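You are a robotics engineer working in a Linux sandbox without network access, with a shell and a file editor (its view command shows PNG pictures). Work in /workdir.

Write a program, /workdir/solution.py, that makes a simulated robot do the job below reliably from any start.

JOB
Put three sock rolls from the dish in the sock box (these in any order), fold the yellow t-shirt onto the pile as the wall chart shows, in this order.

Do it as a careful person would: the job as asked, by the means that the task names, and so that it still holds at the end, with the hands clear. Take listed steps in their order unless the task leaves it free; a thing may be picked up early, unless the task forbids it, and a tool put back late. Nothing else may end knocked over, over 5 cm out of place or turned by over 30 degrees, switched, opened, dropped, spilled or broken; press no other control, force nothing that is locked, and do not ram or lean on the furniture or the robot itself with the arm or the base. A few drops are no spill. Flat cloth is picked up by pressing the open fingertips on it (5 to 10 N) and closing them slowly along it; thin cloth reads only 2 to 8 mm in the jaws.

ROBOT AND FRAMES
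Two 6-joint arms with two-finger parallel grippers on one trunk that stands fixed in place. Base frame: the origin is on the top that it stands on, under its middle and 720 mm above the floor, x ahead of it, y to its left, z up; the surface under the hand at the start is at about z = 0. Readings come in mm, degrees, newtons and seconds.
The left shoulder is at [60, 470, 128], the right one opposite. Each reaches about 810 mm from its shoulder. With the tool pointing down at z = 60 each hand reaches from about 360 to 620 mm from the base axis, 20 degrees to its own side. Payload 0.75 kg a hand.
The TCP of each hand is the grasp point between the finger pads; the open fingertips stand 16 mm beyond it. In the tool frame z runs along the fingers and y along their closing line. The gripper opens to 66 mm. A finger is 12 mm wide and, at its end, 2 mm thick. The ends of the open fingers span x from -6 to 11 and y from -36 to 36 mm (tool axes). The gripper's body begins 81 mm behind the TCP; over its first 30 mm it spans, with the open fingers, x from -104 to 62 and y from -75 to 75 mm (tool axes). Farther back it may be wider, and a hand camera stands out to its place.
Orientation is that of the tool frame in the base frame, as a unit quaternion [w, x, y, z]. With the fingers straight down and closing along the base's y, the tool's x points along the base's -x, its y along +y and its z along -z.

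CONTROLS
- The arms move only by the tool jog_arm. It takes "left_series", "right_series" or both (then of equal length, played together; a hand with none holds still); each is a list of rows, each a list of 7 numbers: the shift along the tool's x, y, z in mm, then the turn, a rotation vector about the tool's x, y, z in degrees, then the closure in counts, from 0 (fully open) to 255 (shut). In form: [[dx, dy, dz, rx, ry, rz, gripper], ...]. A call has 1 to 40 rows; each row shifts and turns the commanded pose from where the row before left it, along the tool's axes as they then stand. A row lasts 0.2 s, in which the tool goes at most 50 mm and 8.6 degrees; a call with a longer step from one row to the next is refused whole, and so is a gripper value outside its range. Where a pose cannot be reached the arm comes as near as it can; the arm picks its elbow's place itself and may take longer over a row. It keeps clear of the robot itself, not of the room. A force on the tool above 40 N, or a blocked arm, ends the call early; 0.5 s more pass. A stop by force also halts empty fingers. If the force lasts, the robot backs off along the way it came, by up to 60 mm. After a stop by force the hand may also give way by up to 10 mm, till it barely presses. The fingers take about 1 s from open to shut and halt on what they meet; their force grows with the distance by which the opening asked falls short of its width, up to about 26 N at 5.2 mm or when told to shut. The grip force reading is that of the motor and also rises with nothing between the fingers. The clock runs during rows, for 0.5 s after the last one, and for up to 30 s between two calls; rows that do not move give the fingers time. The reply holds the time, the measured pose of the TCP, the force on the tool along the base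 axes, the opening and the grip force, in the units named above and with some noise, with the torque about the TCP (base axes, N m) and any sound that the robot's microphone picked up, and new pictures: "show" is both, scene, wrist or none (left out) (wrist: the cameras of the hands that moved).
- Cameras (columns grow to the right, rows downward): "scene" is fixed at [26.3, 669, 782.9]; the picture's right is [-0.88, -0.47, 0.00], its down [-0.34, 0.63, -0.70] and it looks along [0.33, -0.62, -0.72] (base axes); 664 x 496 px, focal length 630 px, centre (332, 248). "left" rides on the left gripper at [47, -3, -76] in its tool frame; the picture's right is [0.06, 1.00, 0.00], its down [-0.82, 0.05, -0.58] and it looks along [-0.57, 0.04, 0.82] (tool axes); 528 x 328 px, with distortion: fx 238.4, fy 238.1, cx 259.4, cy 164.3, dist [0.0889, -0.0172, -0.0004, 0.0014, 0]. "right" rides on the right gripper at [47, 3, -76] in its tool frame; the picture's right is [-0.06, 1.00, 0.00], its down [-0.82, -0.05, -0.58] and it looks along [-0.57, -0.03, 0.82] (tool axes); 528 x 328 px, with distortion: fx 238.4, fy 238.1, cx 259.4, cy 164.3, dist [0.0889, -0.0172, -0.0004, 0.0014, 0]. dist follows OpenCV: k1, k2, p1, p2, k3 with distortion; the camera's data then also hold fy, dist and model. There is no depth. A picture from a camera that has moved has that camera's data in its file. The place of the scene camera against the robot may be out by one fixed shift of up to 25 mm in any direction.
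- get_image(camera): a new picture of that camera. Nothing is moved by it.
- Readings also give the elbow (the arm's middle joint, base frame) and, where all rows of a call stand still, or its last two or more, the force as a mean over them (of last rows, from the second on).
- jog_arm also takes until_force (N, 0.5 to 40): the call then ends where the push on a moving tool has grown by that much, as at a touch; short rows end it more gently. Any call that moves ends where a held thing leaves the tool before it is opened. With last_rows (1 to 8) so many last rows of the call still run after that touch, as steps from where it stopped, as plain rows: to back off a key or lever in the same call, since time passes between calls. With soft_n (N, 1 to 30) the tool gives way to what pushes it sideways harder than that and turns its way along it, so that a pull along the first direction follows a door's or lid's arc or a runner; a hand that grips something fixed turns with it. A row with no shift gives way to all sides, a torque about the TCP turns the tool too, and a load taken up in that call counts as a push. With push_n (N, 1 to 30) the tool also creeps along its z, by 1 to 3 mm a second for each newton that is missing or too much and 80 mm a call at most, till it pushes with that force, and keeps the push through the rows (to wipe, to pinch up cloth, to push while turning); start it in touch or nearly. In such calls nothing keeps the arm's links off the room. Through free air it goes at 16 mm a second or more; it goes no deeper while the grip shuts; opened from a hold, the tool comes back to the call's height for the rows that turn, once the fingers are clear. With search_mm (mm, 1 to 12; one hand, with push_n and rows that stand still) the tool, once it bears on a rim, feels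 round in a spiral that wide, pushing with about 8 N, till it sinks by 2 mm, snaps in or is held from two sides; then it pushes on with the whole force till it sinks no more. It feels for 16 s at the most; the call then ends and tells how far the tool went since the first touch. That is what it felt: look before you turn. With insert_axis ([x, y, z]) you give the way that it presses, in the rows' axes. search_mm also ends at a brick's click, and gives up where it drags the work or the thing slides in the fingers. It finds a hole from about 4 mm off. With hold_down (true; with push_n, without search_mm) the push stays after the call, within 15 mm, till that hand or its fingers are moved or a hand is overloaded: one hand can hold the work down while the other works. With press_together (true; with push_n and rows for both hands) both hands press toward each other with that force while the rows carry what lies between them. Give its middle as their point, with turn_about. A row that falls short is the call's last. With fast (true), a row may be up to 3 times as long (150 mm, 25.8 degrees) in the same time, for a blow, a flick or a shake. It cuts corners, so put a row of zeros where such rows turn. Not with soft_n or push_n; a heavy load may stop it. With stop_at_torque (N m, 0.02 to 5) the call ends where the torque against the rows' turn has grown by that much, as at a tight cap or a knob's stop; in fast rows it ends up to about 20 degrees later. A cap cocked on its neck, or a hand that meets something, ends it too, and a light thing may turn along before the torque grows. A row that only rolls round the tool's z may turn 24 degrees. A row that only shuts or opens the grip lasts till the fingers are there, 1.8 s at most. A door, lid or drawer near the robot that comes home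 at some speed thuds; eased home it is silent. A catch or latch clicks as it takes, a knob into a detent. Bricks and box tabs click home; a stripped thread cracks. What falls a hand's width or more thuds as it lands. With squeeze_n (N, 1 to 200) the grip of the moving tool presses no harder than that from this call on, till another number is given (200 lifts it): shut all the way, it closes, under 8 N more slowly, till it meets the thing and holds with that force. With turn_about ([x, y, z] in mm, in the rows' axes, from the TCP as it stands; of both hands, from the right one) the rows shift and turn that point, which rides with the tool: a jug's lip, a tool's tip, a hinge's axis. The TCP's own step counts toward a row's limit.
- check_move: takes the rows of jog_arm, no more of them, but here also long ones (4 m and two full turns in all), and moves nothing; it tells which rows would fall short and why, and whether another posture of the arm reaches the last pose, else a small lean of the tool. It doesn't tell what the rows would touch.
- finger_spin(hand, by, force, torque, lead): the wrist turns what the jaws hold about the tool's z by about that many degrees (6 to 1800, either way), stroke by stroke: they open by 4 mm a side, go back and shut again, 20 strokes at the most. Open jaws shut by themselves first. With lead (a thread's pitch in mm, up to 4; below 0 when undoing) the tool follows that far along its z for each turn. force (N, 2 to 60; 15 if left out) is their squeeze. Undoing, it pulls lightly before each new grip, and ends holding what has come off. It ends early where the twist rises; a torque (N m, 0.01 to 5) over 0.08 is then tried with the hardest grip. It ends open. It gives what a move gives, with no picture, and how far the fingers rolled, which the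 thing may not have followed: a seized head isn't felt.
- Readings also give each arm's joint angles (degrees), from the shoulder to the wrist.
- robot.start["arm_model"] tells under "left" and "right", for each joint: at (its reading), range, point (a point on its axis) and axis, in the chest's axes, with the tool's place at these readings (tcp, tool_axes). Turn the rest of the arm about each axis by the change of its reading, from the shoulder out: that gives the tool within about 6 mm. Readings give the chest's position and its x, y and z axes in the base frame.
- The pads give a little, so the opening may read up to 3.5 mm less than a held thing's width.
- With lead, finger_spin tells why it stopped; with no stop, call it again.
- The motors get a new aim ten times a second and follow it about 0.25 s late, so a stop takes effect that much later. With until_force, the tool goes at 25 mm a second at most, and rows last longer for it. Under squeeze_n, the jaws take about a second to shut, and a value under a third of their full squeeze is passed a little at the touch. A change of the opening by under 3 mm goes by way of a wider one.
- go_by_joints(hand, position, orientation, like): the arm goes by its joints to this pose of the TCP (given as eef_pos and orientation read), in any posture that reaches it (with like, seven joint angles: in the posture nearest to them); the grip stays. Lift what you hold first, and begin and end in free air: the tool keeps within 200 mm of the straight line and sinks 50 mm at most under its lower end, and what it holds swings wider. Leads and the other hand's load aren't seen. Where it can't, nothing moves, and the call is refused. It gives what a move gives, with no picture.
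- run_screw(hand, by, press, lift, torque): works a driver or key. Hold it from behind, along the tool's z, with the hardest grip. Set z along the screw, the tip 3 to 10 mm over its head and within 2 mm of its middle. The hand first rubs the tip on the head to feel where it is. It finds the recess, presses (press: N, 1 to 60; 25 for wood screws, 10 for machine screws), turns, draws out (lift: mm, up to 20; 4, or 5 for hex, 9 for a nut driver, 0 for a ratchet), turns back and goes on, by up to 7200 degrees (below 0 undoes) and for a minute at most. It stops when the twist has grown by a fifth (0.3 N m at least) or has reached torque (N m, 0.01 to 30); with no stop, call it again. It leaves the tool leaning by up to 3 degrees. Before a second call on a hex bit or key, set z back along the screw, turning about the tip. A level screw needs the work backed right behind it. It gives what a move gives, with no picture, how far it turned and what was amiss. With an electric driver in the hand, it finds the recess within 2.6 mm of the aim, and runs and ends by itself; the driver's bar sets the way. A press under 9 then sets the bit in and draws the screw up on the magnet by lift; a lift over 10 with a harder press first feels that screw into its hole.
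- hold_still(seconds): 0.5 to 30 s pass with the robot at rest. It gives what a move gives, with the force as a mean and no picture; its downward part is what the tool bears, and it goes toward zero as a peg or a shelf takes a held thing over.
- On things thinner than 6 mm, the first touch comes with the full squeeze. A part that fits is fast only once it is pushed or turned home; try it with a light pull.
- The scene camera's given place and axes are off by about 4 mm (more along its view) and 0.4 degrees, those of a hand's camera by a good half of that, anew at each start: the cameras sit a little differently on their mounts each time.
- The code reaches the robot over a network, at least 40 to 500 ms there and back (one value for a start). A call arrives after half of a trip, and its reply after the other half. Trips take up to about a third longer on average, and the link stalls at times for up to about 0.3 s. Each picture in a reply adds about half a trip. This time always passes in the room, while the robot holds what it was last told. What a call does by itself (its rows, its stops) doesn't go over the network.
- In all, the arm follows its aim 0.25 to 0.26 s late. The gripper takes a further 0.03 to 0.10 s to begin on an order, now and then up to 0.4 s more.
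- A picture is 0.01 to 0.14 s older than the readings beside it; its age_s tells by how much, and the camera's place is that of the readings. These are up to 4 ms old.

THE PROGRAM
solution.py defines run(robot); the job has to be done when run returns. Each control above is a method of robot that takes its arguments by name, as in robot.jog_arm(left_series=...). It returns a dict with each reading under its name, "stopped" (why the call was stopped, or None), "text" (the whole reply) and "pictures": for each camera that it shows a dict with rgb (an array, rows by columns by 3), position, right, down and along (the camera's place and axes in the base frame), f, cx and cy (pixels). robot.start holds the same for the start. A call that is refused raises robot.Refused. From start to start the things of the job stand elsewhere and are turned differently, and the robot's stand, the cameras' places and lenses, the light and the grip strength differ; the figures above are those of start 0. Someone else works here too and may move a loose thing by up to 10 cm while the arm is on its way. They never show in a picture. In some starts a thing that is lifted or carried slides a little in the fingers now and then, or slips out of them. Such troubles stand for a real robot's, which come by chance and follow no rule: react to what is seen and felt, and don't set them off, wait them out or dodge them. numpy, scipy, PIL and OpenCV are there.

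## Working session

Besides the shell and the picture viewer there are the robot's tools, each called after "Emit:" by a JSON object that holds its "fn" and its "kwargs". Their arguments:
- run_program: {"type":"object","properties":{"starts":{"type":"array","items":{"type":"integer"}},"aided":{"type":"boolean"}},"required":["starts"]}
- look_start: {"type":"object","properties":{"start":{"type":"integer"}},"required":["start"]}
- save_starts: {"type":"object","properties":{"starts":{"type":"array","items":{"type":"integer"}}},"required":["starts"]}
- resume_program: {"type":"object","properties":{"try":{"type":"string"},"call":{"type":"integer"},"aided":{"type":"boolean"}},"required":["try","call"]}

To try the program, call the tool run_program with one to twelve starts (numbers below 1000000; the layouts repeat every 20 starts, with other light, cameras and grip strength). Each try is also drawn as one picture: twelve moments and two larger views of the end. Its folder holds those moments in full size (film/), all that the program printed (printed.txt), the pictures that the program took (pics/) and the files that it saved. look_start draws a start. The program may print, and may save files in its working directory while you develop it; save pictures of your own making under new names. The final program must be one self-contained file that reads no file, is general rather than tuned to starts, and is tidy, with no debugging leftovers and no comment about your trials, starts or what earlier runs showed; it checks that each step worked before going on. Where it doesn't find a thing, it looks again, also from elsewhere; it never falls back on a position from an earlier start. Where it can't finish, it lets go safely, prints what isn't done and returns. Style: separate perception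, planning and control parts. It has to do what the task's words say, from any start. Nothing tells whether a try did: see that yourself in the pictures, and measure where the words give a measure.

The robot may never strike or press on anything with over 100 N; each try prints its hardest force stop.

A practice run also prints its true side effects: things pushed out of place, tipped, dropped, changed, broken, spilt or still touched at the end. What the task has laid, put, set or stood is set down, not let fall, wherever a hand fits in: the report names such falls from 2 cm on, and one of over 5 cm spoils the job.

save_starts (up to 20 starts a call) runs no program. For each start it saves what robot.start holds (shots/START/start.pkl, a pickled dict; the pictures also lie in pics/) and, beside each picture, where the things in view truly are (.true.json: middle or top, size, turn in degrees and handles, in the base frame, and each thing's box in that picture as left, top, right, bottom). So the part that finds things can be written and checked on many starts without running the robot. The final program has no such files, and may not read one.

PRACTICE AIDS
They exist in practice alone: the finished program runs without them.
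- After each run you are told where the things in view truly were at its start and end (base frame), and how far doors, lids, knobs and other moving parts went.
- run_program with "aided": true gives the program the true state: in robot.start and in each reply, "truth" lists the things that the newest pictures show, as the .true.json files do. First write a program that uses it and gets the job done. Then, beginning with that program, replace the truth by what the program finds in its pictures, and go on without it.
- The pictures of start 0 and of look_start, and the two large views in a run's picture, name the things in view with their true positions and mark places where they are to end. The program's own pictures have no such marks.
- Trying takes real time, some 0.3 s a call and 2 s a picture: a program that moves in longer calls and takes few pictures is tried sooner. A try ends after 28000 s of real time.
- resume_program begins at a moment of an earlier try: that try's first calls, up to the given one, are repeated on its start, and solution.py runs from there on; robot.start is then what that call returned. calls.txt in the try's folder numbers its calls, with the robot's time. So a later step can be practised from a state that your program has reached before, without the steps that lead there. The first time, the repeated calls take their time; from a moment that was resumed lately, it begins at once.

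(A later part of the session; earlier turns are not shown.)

```bash
cd /workdir && wc -l src/*.py && cat src/00_head.py src/10_geometry.py
```

```text
   14 src/00_head.py
  136 src/10_geometry.py
  443 src/20_perception.py
  216 src/30_planning.py
  274 src/40_control.py
  398 src/50_job.py
 1481 total
"""Put the sock rolls in their box, then fold the yellow t-shirt onto the pile.

Lengths are in mm, angles in degrees, forces in newtons, places in the base frame.
"""
import re
from collections import namedtuple
from itertools import combinations, permutations

import cv2
import numpy as np
from scipy.ndimage import gaussian_filter, median_filter
from scipy.optimize import least_squares, minimize
from scipy.spatial import cKDTree
from scipy.spatial.transform import Rotation
# ---------------------------------------------------------------------------
# Geometry
# ---------------------------------------------------------------------------

UP = np.array([0.0, 0.0, 1.0])
TIP = np.array([2.5, 0.0, 16.0])  # middle of the fingertips from the TCP, tool axes

Pose = namedtuple("Pose", "tip axes")


def turn(x=0.0, y=0.0, z=0.0):
    """Rotation matrix of a rotation vector in degrees."""
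    return cv2.Rodrigues(np.radians([x, y, z]).astype(float))[0]


def turn_between(first, second):
    """Rotation vector in degrees, in the first frame's axes, that leads to the second."""
    return Rotation.from_matrix(first.T @ second).as_rotvec(degrees=True)


def length(vector):
    return float(np.linalg.norm(vector))


def unit(vector):
    return vector / max(length(vector), 1e-9)


def heading(vector):
    return float(np.degrees(np.arctan2(vector[1], vector[0])))


def direction(angle):
    return np.array([np.cos(np.radians(angle)), np.sin(np.radians(angle)), 0.0])


def wrap(angle, period=360.0):
    return (angle + period / 2) % period - period / 2


def at_height(point, z=0.0):
    return np.array([point[0], point[1], z], float)


def attitude_of(pose):
    """Yaw, pitch and lean of a pose, as Arm.pose takes them."""
    ahead, sideways, fingers = (pose.axes * [-1, 1, 1]).T
    return heading(ahead), np.degrees(np.arcsin(ahead[2])), heading([-fingers[2], sideways[2]])


class Frame:
    """A level frame on the table: 'along' points at its yaw, 'across' to the left of that."""

    def __init__(self, origin, yaw):
        self.origin, self.yaw = at_height(origin), wrap(yaw)
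        self.along, self.across = direction(yaw), direction(yaw + 90)

    def point(self, along, across=0.0, z=0.0):
        return self.origin + along * self.along + across * self.across + z * UP

    def place(self, template):
        """The base-frame points of an array of (along, across) pairs."""
        return self.origin + template @ [self.along, self.across]

    def local(self, points):
        """The along and across coordinates of base-frame points."""
        offset = np.asarray(points)[..., :2] - self.origin[:2]
        return offset @ self.along[:2], offset @ self.across[:2]


class Arm:
    """Kinematics of one arm. Joints: base, shoulder, elbow, forearm roll, wrist, tool roll."""

    UPPER, FORE, HAND, SLANT = 305.94, 300.0, 199.8, 11.31
    REACH = 590.0  # shoulder to wrist, short of a straight elbow
    ELBOW_ROOM = 80.0  # how far the elbow may stand outside its shoulder
    BODY = np.array([[x, y, -97.0] for x in (-104, 62) for y in (-75, 75)])
    TILTS = np.array([(p, l) for p in range(-40, 81) for l in range(-50, 51, 2)], float)
    TILTED = Rotation.from_euler("YX", TILTS * [-1, 1], degrees=True).as_matrix() * [-1, 1, -1]

    def __init__(self, side):
        self.side = side
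        self.shoulder = np.array([60.0, 470.0 * side, 128.0])
        self.offsets = np.zeros(6)  # true joint angles less their readings
        self.camera_error = np.zeros(6)  # the camera's turn and shift on its mount
        self.table_tint = np.zeros(2)  # how this arm's camera sees the table's colour

    def forward(self, q):
        base = turn(z=q[0])
        elbow = self.shoulder + self.UPPER * (base @ turn(y=q[1] + self.SLANT))[:, 2]
        forearm = base @ turn(y=q[1] + q[2])
        axes = forearm @ turn(z=q[3]) @ turn(y=q[4]) @ turn(z=q[5])
        return Pose(elbow + self.FORE * forearm[:, 2] + axes @ (TIP + self.HAND * UP), axes)

    def inverse(self, pose):
        """The joint angles for a pose; with many tool axes, an array for each joint."""
        x, y, z = (pose.tip - pose.axes @ (TIP + self.HAND * UP) - self.shoulder).T
        span, excess = np.sqrt(x * x + y * y + z * z), self.UPPER ** 2 - self.FORE ** 2
        upper = np.arccos(np.clip((span ** 2 + excess) / (2 * self.UPPER * span), -1, 1))
        fore = np.arccos(np.clip((span ** 2 - excess) / (2 * self.FORE * span), -1, 1))
        base, slope = np.arctan2(y, x), np.arctan2(np.hypot(x, y), z) + fore
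        forearm = Rotation.from_euler("ZY", np.stack([base, slope], -1)).as_matrix()
        hand = np.einsum("...ki,...kj->ij...", forearm, pose.axes)
        slant = np.radians(self.SLANT)
        return np.degrees([base, slope - fore - upper - slant, upper + fore + slant,
                           np.arctan2(hand[1, 2], hand[0, 2]), np.arccos(np.clip(hand[2, 2], -1, 1)),
                           np.arctan2(hand[2, 1], -hand[2, 0])])

    def pose(self, tip, yaw, pitch=0.0, lean=0.0):
        """The pose at this fingertip place whose tilt is nearest to the one asked and in reach.

        The jaws close across the yaw. Pitch points the fingers toward the yaw and keeps both
        tips level; lean points them to the left of it.
        """
        axes = turn(z=yaw) @ self.TILTED
        base, shoulder, elbow, twist, bend, roll = self.inverse(Pose(tip, axes))
        wrist = tip - axes @ (TIP + self.HAND * UP) - self.shoulder
        elbow_radius = self.UPPER * np.sin(np.radians(shoulder + self.SLANT))
        lowest = tip[2] + (axes[:, 2] @ self.BODY.T).min(1)
        faults = [np.linalg.norm(wrist, axis=1) - self.REACH, 110 - np.hypot(*wrist.T[:2]),
                  shoulder - 66, elbow - 170, bend - 120, 18 - bend, np.abs(twist) - 120,
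                  np.abs(wrap(twist + roll) - twist) - 166, 25 - lowest,
                  self.side * elbow_radius * np.sin(np.radians(base)) - self.ELBOW_ROOM]
        cost = (self.TILTS - [pitch, lean]) ** 2 @ [1, 3] + 1e3 * np.maximum(faults, 0).sum(0)
        return Pose(np.array(tip, float), axes[cost.argmin()])

    def azimuth(self, point):
        return heading(point[:2] - self.shoulder[:2])

    def easy_yaw(self, point, yaw):
        """Of the two yaws with this closing line, the one that faces away from the shoulder."""
        return self.azimuth(point) + wrap(yaw - self.azimuth(point), 180)

    def mirrored(self, q):
        """This arm's version of a posture of the left arm."""
        return np.array(q, float) * [self.side, 1, 1, self.side, 1, self.side]
```

```bash
cd /workdir && cat src/30_planning.py
```

```text
# ---------------------------------------------------------------------------
# Planning
# ---------------------------------------------------------------------------

# Postures of the left arm, mirrored by the right: varied views of the room, and the whole table.
SURVEY = [(-12, -34, 121, -7, 37, 41), (3, -12, 101, -53, 101, 12), (-50, -21, 118, 17, 44, -1),
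          (-23, 8, 42, -4, 97, -3), (-33, 9, 48, -14, 107, -19), (-50, -7, 55, 3, 117, -30),
          (-60, -24, 93, 59, 64, -58), (-53, -23, 95, -15, 72, -49), (-39, -25, 115, -29, 25, -72)]
OVERVIEW = (-19, -11, 38, -59, 100, -140)
ACROSS_THE_TABLE = (-68, 34, 38, -20, 33, -155)
CAMERA = np.array([47.0, 0.0, -76.0]) - TIP  # from the fingertips, tool axes
SIGHT = unit(np.array([-0.67, 0.0, 0.74]))  # the camera's clearest line between the open fingers

WORK_PLACE = np.array([320.0, -40.0, 0.0])
BOW = {1: 4.0, 0: -10.0, -1: -10.0}  # how far the hands yaw to bow hanging cloth, by its laying way

CHEST_FOLD, HEM_FOLD = 85.0, 80.0  # from the middle of the shirt to its side folds
SLEEVE_SPAN = 225.0  # from the middle of the shirt to the tip of a sleeve
FINGER_ROOM = 32.0  # what a fingertip on the table keeps from other things
RIGHT_LIMIT = -638.0  # the y that no part of the right hand may pass

# A hold on an edge of the cloth: the inner finger stands `depth` inside the edge point.
# With a dip the hand leans outward, so that the outer fingertip is the lower one.
Pinch = namedtuple("Pinch", "edge outward depth gap pitch dip", defaults=[26, 36, 0, 0])


def viewing_pose(arm, target, distance, yaw, pitch):
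    """A pose from which the target shows between the open fingers."""
    axes = turn(z=yaw) @ turn(y=180 - pitch)
    for _ in range(3):
        pose = arm.pose(target - axes @ (CAMERA + distance * SIGHT), yaw, pitch)
        axes = pose.axes
    return pose


def top_pose(arm, target, distance, slant=0.0):
    return viewing_pose(arm, target, distance, arm.azimuth(target) + 148 * arm.side, slant - 36)


def is_inside(block, point):
    along, across = block.frame.local(point)
    return abs(along) < block.length / 2 - 5 and abs(across) < block.width / 2 - 5


def has_moved(before, now):
    return (length(now.frame.origin - before.frame.origin) > 14
            or abs(wrap(now.frame.yaw - before.frame.yaw, 180)) > 10)


def free_slot(box, socks):
    """The first of three places along the box that has room, else the roomiest."""
    slots = [box.frame.point(share * (box.length / 2 - 53)) for share in (-1, 0, 1)]
    slots.sort(key=lambda slot: slot[1])
    return max(slots, key=lambda slot: min([48] + [length(slot - sock.origin) for sock in socks]))


def middle_line(clutter, way):
    """The y on which to lay the shirt out by its hem so that its sleeves keep clear of other things."""
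    def room(y):
        tips = [(x, y + side * SLEEVE_SPAN) for x in 350 - way * np.array([75, 125]) for side in (1, -1)]
        return min(FINGER_ROOM + 15, clutter.room(tips))

    return max(np.arange(-20.0, -90, -5), key=room)


def is_well_placed(shirt, y):
    return abs(wrap(shirt.yaw, 180)) < 10 and length(shirt.point(SHIRT_LENGTH / 2) - [350, y, 0]) < 55


def kept_clear(pinch, clutter):
    """The pinch moved into the cloth until its fingers have room beside other things, or None."""
    for shift in range(0, 50, 4):
        edge = pinch.edge - shift * pinch.outward
        if clutter.room([edge + (gap - pinch.depth) * pinch.outward for gap in (0, pinch.gap)]) >= FINGER_ROOM:
            return pinch._replace(edge=edge)
    return None


def pinch_pose(arm, pinch, z):
    middle = pinch.edge - pinch.outward * (pinch.depth - pinch.gap / 2)
    yaw = arm.easy_yaw(middle, heading(pinch.outward) + 90)
    return arm.pose(at_height(middle, z), yaw, pinch.pitch, -pinch.dip * (direction(yaw + 90) @ pinch.outward))


def holding_points(hands, cloth, clutter, held_x, whim):
    """An outer point for each hand to hang rumpled cloth by.

    Two points of the end that was held last, at held_x, would only give the same lie again.
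    """
    def merit(tips):
        a, b = tips.values()
        across = Frame(a, heading(b - a)).local(cloth.outline)[1]
        overhang = min(across.max(), -across.min()) * (cloth.area > 55000)
        stale = held_x is not None and max(abs(a[0] - held_x), abs(b[0] - held_x)) < 110
        span = length(b - a)
        return min(span, 420 - span / 3) - overhang - 200 * stale + whim * np.random.random()

    corners = [corner for corner in cloth.corners() if clutter.room(corner) > 0]
    choices = ({hand: within_reach(hand.arm, cloth, tip) for hand, tip in share_out(hands, pair).items()}
               for pair in combinations(corners, 2))
    return max((tips for tips in choices if are_holdable(tips)), key=merit, default=None)


def within_reach(arm, cloth, point):
    """The point of the outline that is nearest to the given one and in the arm's reach, or None."""
    points = cloth.outline
    points = points[(np.linalg.norm(points - at_height(arm.shoulder), axis=1) < 700)
                    & (points[:, 0] > 90) & (points[:, 0] < 620)]
    return points[np.linalg.norm(points - point, axis=1).argmin()] if len(points) else None


def are_holdable(tips):
    a, b = tips.values()
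    return a is not None and b is not None and length(b - a) > 150


def share_out(hands, points):
    """A point for each hand, such that the arms do not cross."""
    def ways(order):
        return sum(length(point - hand.arm.shoulder) for hand, point in zip(hands, order))

    return dict(zip(hands, min(permutations(points), key=ways)))


def tip_pinch(arm, cloth, tip):
    """A hold just inside an outer point of rumpled cloth."""
    outward = unit(tip - cloth.centre)
    spot = cloth.extreme(outward, tip, 30) - 22 * outward
    return Pinch(spot, direction(arm.azimuth(spot) + 90), 20, 40, 20)


def side_of(frame, hand):
    """The level direction across the frame toward a hand's own side."""
    return frame.across * np.sign(frame.across[1] * hand.side)


def hem_corner(cloth, shirt, outward):
    return cloth.extreme(unit(outward - shirt.along), shirt.origin + HALF_WIDTH * outward, 60)


def hem_pinch(cloth, hem, outward):
    inside = hem_corner(cloth, hem, outward) - 18 * outward + 30 * hem.along
    return Pinch(cloth.exit(inside, -hem.along), -hem.along, pitch=15)


def shoulder_pinch(cloth, shirt, outward):
    reach = (cloth.exit(shirt.point(330), outward) - shirt.origin) @ outward
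    return Pinch(cloth.exit(shirt.origin + min(175, reach - 25) * outward, shirt.along), shirt.along, 32, 42, 15)


def collar_pinch(cloth, folded, outward):
    """A hold on folded cloth at its collar end, beside the collar."""
    side = cloth.exit(folded.frame.point(folded.length / 2 - 45), outward)
    return Pinch(cloth.exit(side - 20 * outward, folded.frame.along), folded.frame.along, 36, 44, 28, P["dip"])


def pair_poses(hands, middle, span, pitch, way):
    """Both hands facing each other across the table, their jaws closing fore and aft.

    They bow the cloth a little, so that its sides curl toward the table when it is laid that way.
    """
    return {hand: hand.arm.pose(np.add(middle, [0, hand.side * span / 2, 0]),
                                -(90 + BOW[way]) * hand.side, pitch) for hand in hands}


def laying_path(way):
    """The (x, z, pitch) of hands that lower a hanging cloth and draw it out along x."""
    start, end = (570, 145) if way < 0 else (125, 552)
    return [(start + 25 * way, 470, 60), (start, 420, 55), (start + 100 * way, 320, 45),
            (start + 280 * way, 140, 30), (end - 70 * way, 50, 25), (end, 14, 25)]


def arc(start, end, rise, points=8):
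    """Half an ellipse from one point over to another, `rise` times as high as a half circle."""
    angles = np.linspace(0, np.pi, points + 1)[1:]
    return [start + (end - start) * (1 - np.cos(t)) / 2 + UP * rise * np.sin(t) * length(end - start) / 2
            for t in angles]


def sleeve_pinch(cloth, shirt, outward):
    tip = cloth.extreme(unit(outward + P["slant"] * shirt.along), shirt.point(315) + 200 * outward, 70)
    along = np.clip(shirt.local(tip)[0], 295, 335)
    return Pinch(cloth.exit(shirt.point(along), outward), outward)


def flank_pinch(cloth, shirt, outward):
    inside = hem_corner(cloth, shirt, outward) + 20 * shirt.along - 30 * outward
    return Pinch(cloth.exit(inside, outward), outward, P["fd"], P["fd"] + 10)


def rolling_path(start, end):
    """The (point, lean) of hands that take one end of the cloth low over the rest."""
    return [(at_height(start + share * (end - start), z), lean) for share, z, lean in
            ((0.06, 0.6 * P["roll"], 0), (0.2, P["roll"], 6), (0.5, P["roll"], 12), (0.85, 0.5 * P["roll"] + 35, 18), (1, 32, 18))]


def place_beside(pile):
    """Where the folded shirt should lie to be drawn sideways onto the pile."""
    return Frame((np.clip(pile.point(0, 400)[0], 280, 480), -70), np.clip(pile.yaw, -15, 15))


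def side_pose(arm, tip, frame, tilt):
    """A pose for holding the right side of folded cloth, the fingers tilted toward its middle."""
    return arm.pose(tip, frame.yaw, 0, tilt)


def tilt_within_limit(tip, tilt):
    """The tilt, up to the one wished, at which the right hand stays inside the side limit."""
    angles = np.radians(np.arange(tilt + 1))
    sticks_out = np.maximum(216 * np.sin(angles) + 42, 115 * np.sin(angles) + 78 * np.cos(angles))
    return np.degrees(angles[tip[1] - sticks_out > RIGHT_LIMIT].max(initial=0))


def dragging_path():
    """The (way still to go, z, tilt) of the hand that draws folded cloth up onto the pile."""
    return [(235, 50, 45), (185, 95, 45), (125, 125, 45), (55, 115, 40), (12, 84, 20), (0, 68, 10)]
```

```bash
cd /workdir && cat src/40_control.py
```

```text
# ---------------------------------------------------------------------------
# Control
# ---------------------------------------------------------------------------

WIDE = 66.0  # the jaws' full opening
PRESS = 11.0  # the force reading, friction included, with which fingertips press on cloth
SAFE_HEIGHT = 170.0
ROW_SHIFT, ROW_TURN, ROWS_PER_CALL = 49.5, 8.5, 40

Sample = namedtuple("Sample", "joints gap touching")


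class StepFailed(Exception):
    """A step did not have its effect; the job looks again and carries on from what it sees."""


def standoff(arm, pose):
    """A pose above another one and a little toward the arm's own side."""
    inward = np.clip(200 - arm.side * pose.tip[1], 0, 90)
    return arm.pose(at_height(pose.tip, SAFE_HEIGHT) + [0, arm.side * inward, 0], *attitude_of(pose))


class Hand:
    """One gripper: its readings, its aim, and the rows that lead it there."""

    def __init__(self, name, side, reading):
        self.name, self.side, self.arm = name, side, Arm(side)
        self.reading = reading
        self.gap = self.width if self.width > 15 else 0.0
        self.resync()

    def resync(self):
        """Take the measured pose for the commanded one, as the robot does after a stop."""
        self.command = self.read_pose
        self.joints = self.arm.inverse(self.command)
        self.sense = np.zeros(6)

    @property
    def read_pose(self):
        axes = Rotation.from_quat(np.roll(self.reading[self.name + "_orientation"], -1)).as_matrix()
        return Pose(self.reading[self.name + "_eef_pos"] + axes @ TIP, axes)

    @property
    def tip(self):
        return self.arm.forward(self.arm.inverse(self.read_pose) + self.arm.offsets).tip

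    @property
    def aim(self):
        return self.arm.forward(self.joints + self.arm.offsets)

    @property
    def attitude(self):
        return attitude_of(self.aim)

    @property
    def holds(self):
        return self.gap == 0 and self.width > 1.4

    @property
    def width(self):
        return self.reading[self.name + "_width"]

    @property
    def force(self):
        now = self.reading[self.name + "_wrist_force"]
        return np.array(self.reading.get(self.name + "_mean force", now))

    def shifted(self, shift):
        return Pose(self.aim.tip + shift, self.aim.axes)

    def lag(self):
        """By how much the soft joints trail their command, from weight and friction."""
        q, sense = self.joints, self.sense
        lever = np.sin(np.radians([q[1] + Arm.SLANT, q[1] + q[2]])).mean()
        sag = np.array([0, 0.6 - 2.1 * lever, 0.2 * lever - 0.15, 0, 0, 0])
        friction = np.array([0.2, 0.3 + lever, 0.75 - 0.7 * lever, 0.2, 0.2, 0.2])
        return sag + friction * sense

    def next_row(self, sample):
        """The row toward a sample, and whether it gets there."""
        if not sample.touching:
            self.sense = np.clip(self.sense + (sample.joints - self.joints) / 0.3, -1, 1)
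        self.joints = sample.joints
        old, new = self.command, self.arm.forward(self.joints + self.lag())
        tcp = old.tip - old.axes @ TIP
        shift = old.axes.T @ (new.tip - new.axes @ TIP - tcp)
        twist = turn_between(old.axes, new.axes)
        if sample.gap != self.gap and length(shift) < 0.5:
            shift[0] += 1.0  # a row that only works the jaws would wait for them
        share = 1 / max(1.0, length(shift) / ROW_SHIFT, length(twist) / ROW_TURN)
        shift, twist = np.round(shift * share, 4), np.round(twist * share, 4)
        axes = old.axes @ turn(*twist)
        self.command, self.gap = Pose(tcp + old.axes @ shift + axes @ TIP, axes), sample.gap
        counts = int(np.clip(round(255 * (1 - self.gap / WIDE)), 0, 255))
        return [*shift.tolist(), *twist.tolist(), counts], share == 1


class Motion:
    """A path for one or both hands, put together leg by leg and then run."""

    def __init__(self, rig, hands):
        self.rig = rig
        self.samples = [{hand: Sample(hand.joints, hand.gap, False) for hand in hands}]

    def _add(self, rows, joints_at, gap, touching=False):
        last = self.samples[-1]
        for t in np.arange(1, rows + 1) / rows:
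            self.samples.append({
                hand: Sample(joints_at[hand](t) if hand in joints_at else was.joints,
                             was.gap if gap is None else was.gap + t * (gap - was.gap), touching)
                for hand, was in last.items()})
        return self

    def line(self, goals, gap=None, step=42.0, rows=1, touching=False):
        """Take the fingertips straight to their poses, by at most step a row."""
        def leg(arm, start, shift, twist):
            return lambda t: arm.inverse(
                Pose(start.tip + t * shift, start.axes @ turn(*t * twist))) - arm.offsets

        legs = {}
        for hand, goal in goals.items():
            start = hand.arm.forward(self.samples[-1][hand].joints + hand.arm.offsets)
            shift, twist = goal.tip - start.tip, turn_between(start.axes, goal.axes)
            rows = max(rows, int(np.ceil(max(length(shift) / step, length(twist) / 8))))
            legs[hand] = leg(hand.arm, start, shift, twist)
        return self._add(rows, legs, gap, touching)

    def swing(self, goals, gap=None):
        """Go to the poses through free air with every joint turning evenly."""
        def leg(start, end):
            return lambda t: start + t * (end - start)

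        legs, rows = {}, 1
        for hand, goal in goals.items():
            legs[hand] = leg(self.samples[-1][hand].joints, hand.arm.inverse(goal) - hand.arm.offsets)
            way = [hand.arm.forward(legs[hand](t)) for t in np.linspace(0, 1, 7)]
            for a, b in zip(way, way[1:]):
                pace = max(length(b.tip - a.tip) / 46, length(turn_between(a.axes, b.axes)) / 8.2)
                rows = max(rows, int(np.ceil(6 * pace)))
        return self._add(rows, legs, gap)

    def rest(self, rows=2, gap=None):
        return self._add(rows, {}, gap)

    def run(self, keep_hold=True, **options):
        todo = self.samples[1:]
        holders = [hand for hand, sample in self.samples[-1].items() if hand.holds and sample.gap == 0]
        while todo:
            series, done_before, done = {hand: [] for hand in todo[0]}, [], 0
            while done < len(todo) and len(done_before) < ROWS_PER_CALL:
                steps = {hand: hand.next_row(sample) for hand, sample in todo[done].items()}
                for hand, (row, _) in steps.items():
                    series[hand].append(row)
                done_before.append(done)
                done += all(arrived for _, arrived in steps.values())
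            stop = self.rig.jog(series, **options)
            if stop:
                row = re.search(r"row (\d+)", stop)
                done = done_before[min(int(row.group(1)), len(done_before)) - 1 if row else -1]
                for hand in series:
                    hand.command, hand.gap = hand.read_pose, todo[done][hand].gap
            blocked = stop and "left the tool" not in stop
            if blocked or (keep_hold and not all(hand.holds for hand in holders)):
                for hand in series if stop else []:
                    hand.resync()
                raise StepFailed(stop if blocked else "the hold has slipped")
            todo = todo[done:]


class Rig:
    """The robot with its two hands."""

    def __init__(self, robot):
        self.robot = robot
        self.left, self.right = Hand("left", 1, robot.start), Hand("right", -1, robot.start)
        self.hands = (self.left, self.right)

    def motion(self, hands):
        return Motion(self, hands)

    def jog(self, series, **options):
        reply = self.robot.jog_arm(**{hand.name + "_series": rows for hand, rows in series.items()},
                                   **options)
        for hand in self.hands:
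            hand.reading = reply
        return reply["stopped"] or ("out of reach" if "out of reach" in reply["text"] else None)

    def look(self, hand):
        picture = self.robot.get_image(camera=hand.name)["pictures"][hand.name]
        return View(picture, hand.arm, hand.arm.inverse(hand.read_pose), hand.width)

    def look_from(self, poses):
        """Rise clear of the table, go to the poses with open jaws and take their pictures."""
        self.rise(self.motion(poses), poses).swing(poses, gap=WIDE).rest(1).run()
        return [self.look(hand) for hand in poses]

    def postures(self, q):
        return {hand: hand.arm.forward(hand.arm.mirrored(q)) for hand in self.hands}

    @staticmethod
    def rise(motion, hands):
        low = {hand: standoff(hand.arm, hand.aim) for hand in hands if hand.aim.tip[2] < SAFE_HEIGHT - 10}
        return motion.line(low) if low else motion

    def make_room_for(self, hands):
        """Take a hand that has no part in the next step out of the way."""
        for hand in set(self.hands) - set(hands):
            if hand.side * hand.aim.tip[1] < 250 and hand.aim.tip[2] < 550:
                aside = hand.arm.pose(np.array([330.0, 300.0 * hand.side, 260.0]), *hand.attitude)
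                self.rise(self.motion([hand]), [hand]).swing({hand: aside}).run()

    def approach(self, poses, gap=WIDE):
        """Come down on poses from above and from each hand's own side."""
        motion = self.rise(self.motion(poses), poses)
        motion.swing({hand: standoff(hand.arm, pose) for hand, pose in poses.items()}, gap=gap)
        motion.line(poses).rest(1).run()

    def press(self, hands, force, step):
        """Bring hands that touch the table to about this force on it, going down by steps at most."""
        for _ in range(4):
            lacking = {hand: force - hand.force[2] for hand in hands}
            deeper = {hand: hand.shifted(-UP * np.clip(lack, lack / 4, step))
                      for hand, lack in lacking.items() if not -6 < lack < 2.5}
            if not deeper:
                break
            self.motion(deeper).line(deeper, touching=True).rest().run()

    def pinch(self, poses, gap, shifts):
        """Press the open fingertips on the cloth and shut them along it, moving on by the shifts."""
        drift = {hand: np.clip(at_height(hand.tip - hand.aim.tip), -6, 6) for hand in poses}

        def lowered(z):
            return {hand: Pose(pose.tip + z * UP - 0.7 * drift[hand], pose.axes)
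                    for hand, pose in poses.items()}

        self.motion(poses).line(lowered(32), gap=gap, rows=2).line(lowered(-4), step=12).rest().run()
        self.press(poses, PRESS, 6.0)
        shut = {hand: hand.shifted(shifts[hand]) for hand in poses}
        self.motion(poses).line(shut, gap=0.0, rows=int(gap / 5), touching=True).rest().run(squeeze_n=200)

    def scoop(self, hand, edge, frame, depth):
        """Grip all layers at the right edge of folded cloth, with one finger under them."""
        tilt, gap = 28, 30 + depth
        half_out, half_up = direction(tilt)[:2] * gap / 2

        def pose(inside, z, drift=0.0):
            return {hand: side_pose(hand.arm, at_height(edge, half_up + z) - drift
                                    + frame.across * (half_out + inside), frame, tilt)}

        self.approach(pose(-16, 45), gap=gap)
        self.motion([hand]).line(pose(-10, 16), step=14).rest(1).run()
        drift = np.clip(hand.tip - hand.aim.tip, -7, 7)
        self.motion([hand]).line(pose(-3, 6, drift), step=8).line(pose(-4, -2, drift), step=5).rest().run()
        self.press([hand], 8.0, 2.5)
        shut = {hand: hand.shifted(frame.across * (depth + 4 - half_out) - UP * (half_up - 5))}
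        self.motion(shut).line(shut, gap=0.0, rows=6, touching=True).rest().run(squeeze_n=200)

    def withdraw(self, ways, gap, far):
        """Open the jaws, draw them off the cloth along the ways, and rise."""
        def moved(distance, z):
            return {hand: hand.arm.pose(hand.aim.tip + distance * way + z * UP, *hand.attitude)
                    for hand, way in ways.items()}

        motion = self.motion(ways).line(moved(4, 6), gap=gap, rows=3)
        motion.line(moved(far, 8), step=12).line(moved(1.3 * far, 70), step=25).run()

    def let_go(self, shifts, sweep=1.0, gap=22.0):
        """Open while moving on by the shifts, stroke farther that way, and rise."""
        def moved(share, z):
            return {hand: hand.arm.pose(hand.aim.tip + share * shift + z * UP, *hand.attitude)
                    for hand, shift in shifts.items()}

        motion = self.motion(shifts).line(moved(1, 0), gap=gap, rows=3)
        motion.line(moved(1 + sweep, 0), step=15).line(moved(1 + sweep, 70)).run()
```

```bash
cd /workdir && cat src/50_job.py
```

```text
# ---------------------------------------------------------------------------
# The job
# ---------------------------------------------------------------------------

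SOCKS_WANTED = 3
ALL_LAYERS = 5.6  # the least that the jaws read with both halves of the folded shirt in them
SOCK_GRIP_Z, SOCK_CARRY_Z, SOCK_SQUEEZE = 11.0, 100.0, 14.0


class SockJob:
    """Moves the sock rolls into the box with the left hand while the right one watches the box."""

    PLACES = [(370, 320), (300, 200), (470, 250), (450, 430), (260, 380)]

    def __init__(self, rig):
        self.rig, self.hand, self.watcher = rig, rig.left, rig.right
        self.box, self.socks = None, []

    def look(self):
        self.box, self.socks = None, []
        for place in self.PLACES:
            view, = self.rig.look_from({self.hand: top_pose(self.hand.arm, at_height(place), 540)})
            self.box = self.box or find_box(view)
            self.socks += [sock for sock in find_socks(view)
                           if all(length(sock.origin - known.origin) > 25 for known in self.socks)]
            log("socks", [(s.origin[:2], round(s.yaw)) for s in self.socks], self.box and (self.box.frame.origin, self.box.frame.yaw, self.box[1:]))  #DEV
            if self.box and len(self.socks) >= SOCKS_WANTED:
                break

    def stored(self):
        return [sock for sock in self.socks if is_inside(self.box, sock.origin)]

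    def run(self):
        for _ in range(12):
            self.look()
            if self.box is None:
                return False
            loose = [sock for sock in self.socks if sock not in self.stored()]
            if len(self.stored()) >= SOCKS_WANTED or not loose:
                break
            try:
                self.pick(min(loose, key=lambda sock: sock.origin[1]))
                self.put()
            except StepFailed as trouble:
                log("TROUBLE", trouble)  #DEV
                self.rig.let_go({self.hand: np.zeros(3)}, gap=max(50.0, self.hand.gap))
        return len(self.stored()) >= SOCKS_WANTED

    def above(self, point, yaw, z, back=0.0):
        yaw = self.hand.arm.easy_yaw(point, yaw)
        return {self.hand: self.hand.arm.pose(at_height(point, z) - back * direction(yaw), yaw)}

    def pick(self, sock):
        rig, hand, target = self.rig, self.hand, self.box.frame.point(0, 0, 30)
        post = viewing_pose(self.watcher.arm, target, 600, self.watcher.arm.azimuth(target), 5)
        rig.motion([self.watcher]).swing({self.watcher: post}).run()
        rig.approach(self.above(sock.origin, sock.yaw, SOCK_CARRY_Z, 18))
        for _ in range(3):
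            expected = sock.origin
            sock = min(find_socks(rig.look(hand)), key=lambda s: length(s.origin - expected), default=None)
            if sock is None or is_inside(self.box, sock.origin):
                raise StepFailed("the sock roll is no longer there")
            log("sock", sock.origin, sock.yaw)  #DEV
            if length(sock.origin - expected) < 15:
                break
            rig.motion([hand]).line(self.above(sock.origin, sock.yaw, SOCK_CARRY_Z, 18)).rest(1).run()
        motion = rig.motion([hand]).line(self.above(sock.origin, sock.yaw, 55), gap=58.0)
        motion.line(self.above(sock.origin, sock.yaw, SOCK_GRIP_Z), step=15).rest(1).run()
        rig.motion([hand]).rest(1, gap=0.0).rest(5).run(squeeze_n=SOCK_SQUEEZE)
        rig.motion([hand]).line(self.above(sock.origin, sock.yaw, SOCK_CARRY_Z), step=25).run()
        if hand.width < 12:
            raise StepFailed("no sock roll in the hand")

    def put(self):
        rig, hand, stored = self.rig, self.hand, self.stored()
        for _ in range(3):
            slot, yaw = free_slot(self.box, stored), self.box.frame.yaw + 90
            rig.motion([hand]).line(self.above(slot, yaw, SOCK_CARRY_Z), step=30).rest(1).run()
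            box = find_box(rig.look(self.watcher))
            log("watch", box and (box.frame.origin - self.box.frame.origin, wrap(box.frame.yaw - self.box.frame.yaw, 180), box[1:]))  #DEV
            if box is None or not has_moved(self.box, box):
                break
            moved = Frame(box.frame.origin, self.box.frame.yaw + wrap(box.frame.yaw - self.box.frame.yaw, 180))
            stored = [Frame(moved.point(*self.box.frame.local(sock.origin)), 0) for sock in stored]
            self.box = self.box._replace(frame=moved)
        rig.motion([hand]).line(self.above(slot, yaw, SOCK_GRIP_Z), step=18).rest(1).run()
        rig.let_go({hand: np.zeros(3)}, gap=min(WIDE, hand.width + 14))


class Spreader:
    """Takes hold of the shirt wherever it lies, and spreads it."""

    def __init__(self, rig):
        self.rig, self.hands = rig, rig.hands
        self.cloth, self.clutter = None, Clutter()
        self.held_x = None  # where the end lies by which the shirt last hung

    def look(self):
        for _ in range(3):
            views = self.rig.look_from(self.rig.postures(OVERVIEW))
            caught = [hand for hand, view in zip(self.hands, views[::-1]) if hangs_under(view, hand.tip)]
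            if not caught:
                break
            log("SNAG")  #DEV
            self.lay_alone(caught[0])
        self.cloth = find_cloth(views) or find_cloth(self.rig.look_from(self.rig.postures(ACROSS_THE_TABLE)))
        snap("look")  #DEV
        if self.cloth is None:
            raise StepFailed("the shirt is not to be seen")
        self.clutter.update(views, self.cloth)

    def take(self, hands, plan, hover=70.0):
        """Pinch the cloth where the plan says, which is asked again after a look from close by."""
        def checked_plan(hand):
            pinch = kept_clear(plan(hand), self.clutter)
            if pinch is None:
                raise StepFailed("there is no room to take hold of the shirt")
            return pinch

        rig, pinches = self.rig, {hand: checked_plan(hand) for hand in hands}
        rig.make_room_for(hands)
        rig.approach({hand: pinch_pose(hand.arm, pinch, hover) for hand, pinch in pinches.items()})
        for attempt in range(3):
            for hand in hands:
                self.cloth = refine_cloth(self.cloth, rig.look(hand))
                pinch = checked_plan(hand)
                log("pinch", hand.name, "moved", pinch.edge - pinches[hand].edge, pinch.edge, np.array(attitude_of(pinch_pose(hand.arm, pinch, 0))))  #DEV
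                if length(pinch.edge - pinches[hand].edge) > 90:
                    raise StepFailed("the shirt has moved")
                pinches[hand] = pinch._replace(depth=pinch.depth + 6 * attempt, gap=pinch.gap + 8 * attempt)
            rig.pinch({hand: pinch_pose(hand.arm, pinches[hand], 0) for hand in hands}, pinches[hands[0]].gap,
                      {hand: -pinches[hand].outward * pinches[hand].gap * 0.4 for hand in hands})
            lifted = {hand: Pose(at_height(hand.aim.tip, 14), hand.aim.axes) for hand in hands}
            rig.motion(hands).line(lifted).run(keep_hold=False)
            hands = [hand for hand in hands if not hand.holds]
            if not hands:
                return pinches
            log("MISSED", [h.name for h in hands])  #DEV
            raised = {hand: pinch_pose(hand.arm, pinches[hand], hover) for hand in hands}
            rig.motion(hands).rest(2, gap=15.0).line(raised).rest(3, gap=WIDE).rest(1).run()
        raise StepFailed("the cloth could not be pinched")

    def stretch(self, centre, span):
        """Part the hands until the cloth between them begins to pull; tell a span without pull."""
        rig, pulls = self.rig, []
        while span < 420:
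            span += 30
            rig.motion(self.hands).line(pair_poses(self.hands, centre, span, 60, 0)).rest().run()
            pulls.append((rig.right.force[1] - rig.left.force[1]) / 2)
            if pulls[-1] > min(*pulls, 5.5) + 1.5:
                return span - 35
        return span - 10

    def hang_and_lay(self, way, span=None):
        """Lift the cloth with both hands, stretch it unless its span is known, and lay it out."""
        rig, hands, (left, right) = self.rig, self.hands, self.hands
        bow = way if span else 0
        x, y = np.clip((left.tip[0] + right.tip[0]) / 2, 280, 400), middle_line(self.clutter, bow or -1)
        first = span or min(length(left.tip - right.tip), 430)
        motion = rig.motion(hands).line({h: h.arm.pose(at_height(h.aim.tip, 80), *h.attitude) for h in hands})
        motion.line(pair_poses(hands, (x, y, 300), first, 40, bow))
        motion.line(pair_poses(hands, (x, y, 490), first, 60, bow)).run()
        span = span or self.stretch((x, y, 490), first)
        motion = rig.motion(hands)
        for x, z, pitch in laying_path(way):
            motion.line(pair_poses(hands, (x, y, z), span, pitch, bow))
        motion.run()
        self.held_x = x
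        rig.let_go({hand: np.array([11.0 * way, 0, 0]) for hand in hands})

    def lay_by_edge(self, plan, frame, way):
        """Hang the shirt by two points of a straight edge, and lay it out a way along x."""
        pinches = self.take(self.hands, lambda hand: plan(self.cloth, frame, side_of(frame, hand)))
        self.hang_and_lay(way, length(np.subtract(*(pinch.edge for pinch in pinches.values()))) + 6)

    def lay_by_tips(self, tips):
        self.take(list(tips), lambda hand: tip_pinch(hand.arm, self.cloth, tips[hand]), hover=130.0)
        if len(tips) == 2:
            self.hang_and_lay(1)
        else:
            self.lay_alone(*tips)

    def choose_tips(self, hem, whim):
        """Two points to hang the shirt by, at its hem if that shows; else one to fetch it by."""
        if hem:
            corners = [hem_corner(self.cloth, hem, side * hem.across) for side in (1, -1)]
            tips = {hand: within_reach(hand.arm, self.cloth, corner)
                    for hand, corner in share_out(self.hands, corners).items()}
            if are_holdable(tips):
                return tips
        nearest = min(self.cloth.outline, key=lambda point: length(point - WORK_PLACE))
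        return (holding_points(self.hands, self.cloth, self.clutter, self.held_x, whim)
                or {self.rig.left if self.cloth.centre[1] > 0 else self.rig.right: nearest})

    def lay_alone(self, hand):
        """Lay what one hand holds across the middle of the table."""
        self.rig.make_room_for([hand])
        own_side, motion = np.array([0.0, hand.side, 0.0]), self.rig.motion([hand])
        for point, z, pitch in ((hand.aim.tip, max(520, hand.tip[2]), 60), (WORK_PLACE - 130 * own_side, 480, 70),
                                (WORK_PLACE, 200, 35), (WORK_PLACE + 150 * own_side, 20, 20)):
            motion.swing({hand: hand.arm.pose(at_height(point, z), hand.arm.azimuth(point), pitch)}, gap=0.0)
        motion.run(keep_hold=False)
        self.held_x = None
        self.rig.let_go({hand: np.zeros(3)})

    def recover(self, trouble):
        """After a failed step, set down what is still held and free the hands."""
        log("TROUBLE", trouble)  #DEV
        for _ in range(3):
            try:
                holders = [hand for hand in self.hands if hand.holds]
                if len(holders) == 1 and holders[0].tip[2] > 100:
                    self.lay_alone(holders[0])
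                elif holders:
                    low = {hand: hand.arm.pose(at_height(hand.aim.tip, min(hand.aim.tip[2], 40)), hand.attitude[0], 25)
                           for hand in holders}
                    self.rig.motion(low).line(low).run(keep_hold=False)
                low = [hand for hand in self.hands if hand.tip[2] < 100]
                return self.rig.let_go(dict.fromkeys(low, np.zeros(3))) if low else None
            except StepFailed:
                continue

    def spread(self):
        """Hang the shirt and lay it out anew until it lies flat, square and face down."""
        turned_over = False
        for attempt in range(12):
            try:
                self.look()
                hem = find_hem(self.cloth)
                if hem is None or abs(wrap(hem.yaw, 180)) > 40:
                    self.lay_by_tips(self.choose_tips(hem, 15 * attempt))
                    continue
                way = -np.sign(hem.along[0])
                shirt = None if turned_over else find_flat_shirt(self.cloth, hem, 1 + 0.2 * max(0, attempt - 4))
                turned_over = False
                if shirt is None or not is_well_placed(shirt, middle_line(self.clutter, way)):
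                    self.lay_by_edge(hem_pinch, hem, way)
                elif self.is_face_up(shirt):
                    self.lay_by_edge(shoulder_pinch, shirt, way)
                    turned_over = True
                else:
                    return shirt
            except StepFailed as trouble:
                self.recover(trouble)
        raise StepFailed("the shirt would not spread")

    def is_face_up(self, shirt):
        hand = self.rig.right
        view, = self.rig.look_from({hand: top_pose(hand.arm, shirt.point(SHIRT_LENGTH - 55), 230)})
        log("NECK", find_neckline(view, shirt))  #DEV
        cheat_face(self, shirt)  #DEV
        return find_neckline(view, shirt)[0] > NECKLINE_SHOWS


class ShirtJob(Spreader):
    """Folds the spread shirt and puts it on the pile."""

    PLACES = [(360, -440), (280, -400), (460, -450), (380, -320)]

    def find_pile(self):
        hand = self.rig.right
        for place in self.PLACES:
            view, = self.rig.look_from({hand: top_pose(hand.arm, at_height(place), 540)})
            pile = find_pile(view)
            if pile:
                view, = self.rig.look_from({hand: top_pose(hand.arm, pile.frame.point(0, 0, PILE_TOP), 400)})
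                pile = find_pile(view) or pile
                log("pile", pile.frame.origin, pile.frame.yaw, pile[1:])  #DEV
                return pile
        raise StepFailed("the pile is not to be seen")

    def fold_in(self, hand, shirt, plan, along, z, half):
        """Take one point of a side toward the middle until the fold lies `half` from it."""
        rig, outward = self.rig, side_of(shirt, hand)
        self.take([hand], lambda _: plan(self.cloth, shirt, outward))
        start, yaw = hand.aim.tip, hand.attitude[0]
        middle = shirt.point(min(along, shirt.local(start)[0]))
        reach = (start - middle) @ outward
        end = at_height(middle, z) + outward * min(reach - 25, 2 * half - reach + 0.6 * z)

        def at(point):
            return {hand: hand.arm.pose(point, yaw)}

        motion = rig.motion([hand])
        for point in arc(start, end, P["rise"], 6):
            motion.line(at(point), step=32)
        motion.rest(1).run()
        for _ in range(2):
            excess = (edge_distance(rig.look(hand), middle + 10 * shirt.along, outward) or half) - half
            log("EDGE", hand.name, z, excess + half, round((hand.tip - middle) @ outward))  #DEV
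            if abs(excess) < 3:
                break
            end = end - outward * np.clip(1.7 * excess, -20, 25)
            rig.motion([hand]).line(at(end)).rest(1).run()
        motion = rig.motion([hand]).line(at(end - 15 * outward), gap=50.0, rows=4)
        motion.line(at(end - 30 * outward + 25 * UP), step=15).line(at(end + 90 * UP)).run()

    def fold_sides(self, shirt):
        for hand in self.hands[::-1]:
            self.fold_in(hand, shirt, sleeve_pinch, P["sa"], 36, CHEST_FOLD)
            self.fold_in(hand, shirt, flank_pinch, P["fa"], 20, HEM_FOLD)
        self.look()
        strip, stray = find_oblong(self.cloth, shirt.yaw)
        log("STRIP", np.array([*strip[1:], stray]))  #DEV
        return strip

    def fold_in_half(self, strip):
        """Bring hem and collar together, with the collar on top."""
        rig, frame = self.rig, strip.frame
        outward = {hand: side_of(frame, hand) for hand in self.hands}
        self.take(self.hands, lambda hand: collar_pinch(self.cloth, strip, outward[hand]))
        log("GRIP", [h.width for h in self.hands])  #DEV
        half_span = length(rig.left.tip - rig.right.tip) / 2 + 2
        pitch = {hand: hand.attitude[1] for hand in self.hands}
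        hem = frame.point(30 - strip.length / 2)
        across = np.mean([frame.local(self.cloth.exit(hem, way))[1] for way in outward.values()])
        end = frame.point(strip.length / 2 - 2 * P["L"] + 25, across)
        motion = rig.motion(self.hands)
        for point, lean in rolling_path((rig.left.aim.tip + rig.right.aim.tip) / 2, end):
            motion.line({hand: hand.arm.pose(point + half_span * way, heading(-way), pitch[hand],
                                             lean * (way @ frame.across)) for hand, way in outward.items()}, step=35)
            if lean == 12: motion.run(); snap("half"); motion = rig.motion(self.hands)  #DEV
        motion.run()
        rig.withdraw(dict.fromkeys(self.hands, -frame.along), 30, 42)
        self.look()
        return find_oblong(self.cloth, frame.yaw + 180)[0]

    def slide(self, frame, goal):
        """Press on the middle of the folded shirt and move it from its frame to another."""
        rig, hand = self.rig, self.rig.right
        angle = wrap(goal.yaw - frame.yaw)
        angle += np.clip(angle / 3, -8, 8)  # the cloth trails the fingers
        yaw = hand.arm.azimuth(frame.origin) - angle / 2

        def at(share, z):
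            return {hand: hand.arm.pose(frame.origin + share * (goal.origin - frame.origin) + z * UP,
                                        yaw + share * angle)}

        rig.approach(at(0, 75))
        motion = rig.motion([hand]).line(at(0, 1), step=14).rest()
        for share in np.arange(1, 13) / 12:
            motion.line(at(share, 1), touching=True)
        motion.rest().line(at(1, 80), step=25).run()
        self.look()
        return find_oblong(self.cloth, long_axis(self.cloth, frame.yaw + 0.85 * angle))[0]

    def line_up(self, packet, pile):
        goal = place_beside(pile.frame)
        for _ in range(3):
            if abs(wrap(packet.frame.yaw - goal.yaw)) < 15 and length(packet.frame.origin - goal.origin) < 70:
                return packet
            packet = self.slide(packet.frame, goal)
        raise StepFailed("the folded shirt would not turn toward the pile")

    def inspect(self, frame, base):
        hand, target = self.rig.right, frame.point(0, 0, base + 25)
        views = [self.rig.look_from({hand: top_pose(hand.arm, target, 380, slant)})[0] for slant in (-12, 12, 0)]
        packet = find_packet(views, frame.yaw, base)
        if packet is None:
            raise StepFailed("the folded shirt is not where it was put")
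        return packet

    def stack(self, packet, pile):
        """Grip the right side of the folded shirt and draw it up onto the pile."""
        rig, hand, frame = self.rig, self.rig.right, packet.frame
        for depth in (14, 19, 24):
            rig.scoop(hand, self.cloth.exit(frame.point(-6), -frame.across), frame, depth)
            lifted = {hand: side_pose(hand.arm, at_height(hand.tip, 20), frame, 40)}
            rig.motion(lifted).line(lifted).rest(1).run(keep_hold=False)
            log("SCOOP", hand.width)  #DEV
            if hand.width > ALL_LAYERS:
                break
            rig.withdraw({hand: -frame.across}, 24, 24)
        else:
            raise StepFailed("the folded shirt could not be gripped")
        end, motion = pile.point(*np.add(frame.local(hand.tip), [2, 0])), rig.motion([hand])
        for to_go, z, tilt in dragging_path():
            tip = end + to_go * pile.across + z * UP
            motion.line({hand: side_pose(hand.arm, tip, pile, tilt_within_limit(tip, tilt))}, step=22)
        motion.run()
        rig.withdraw({hand: -pile.across}, 28, 12)

    def unfold(self, packet):
        """Hang the folded shirt by its collar end, so that it falls open."""
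        self.take(self.hands, lambda hand: collar_pinch(self.cloth, packet, side_of(packet.frame, hand)))
        self.hang_and_lay(1, length(self.rig.left.tip - self.rig.right.tip))

    def take_off(self, packet):
        """Lift the shirt off the pile by a shoulder and lay it on the table."""
        rig, hand = self.rig, self.rig.right
        spot = packet.frame.point(packet.length / 2 - 45, packet.width / 2 - 35)
        pose = hand.arm.pose(spot + PILE_TOP * UP, hand.arm.easy_yaw(spot, packet.frame.yaw))
        rig.approach({hand: Pose(pose.tip + 70 * UP, pose.axes)})
        rig.pinch({hand: pose}, 40, {hand: np.zeros(3)})
        rig.rise(rig.motion([hand]), [hand]).run()
        if not hand.holds:
            raise StepFailed("the cloth could not be pinched")
        self.lay_alone(hand)
```

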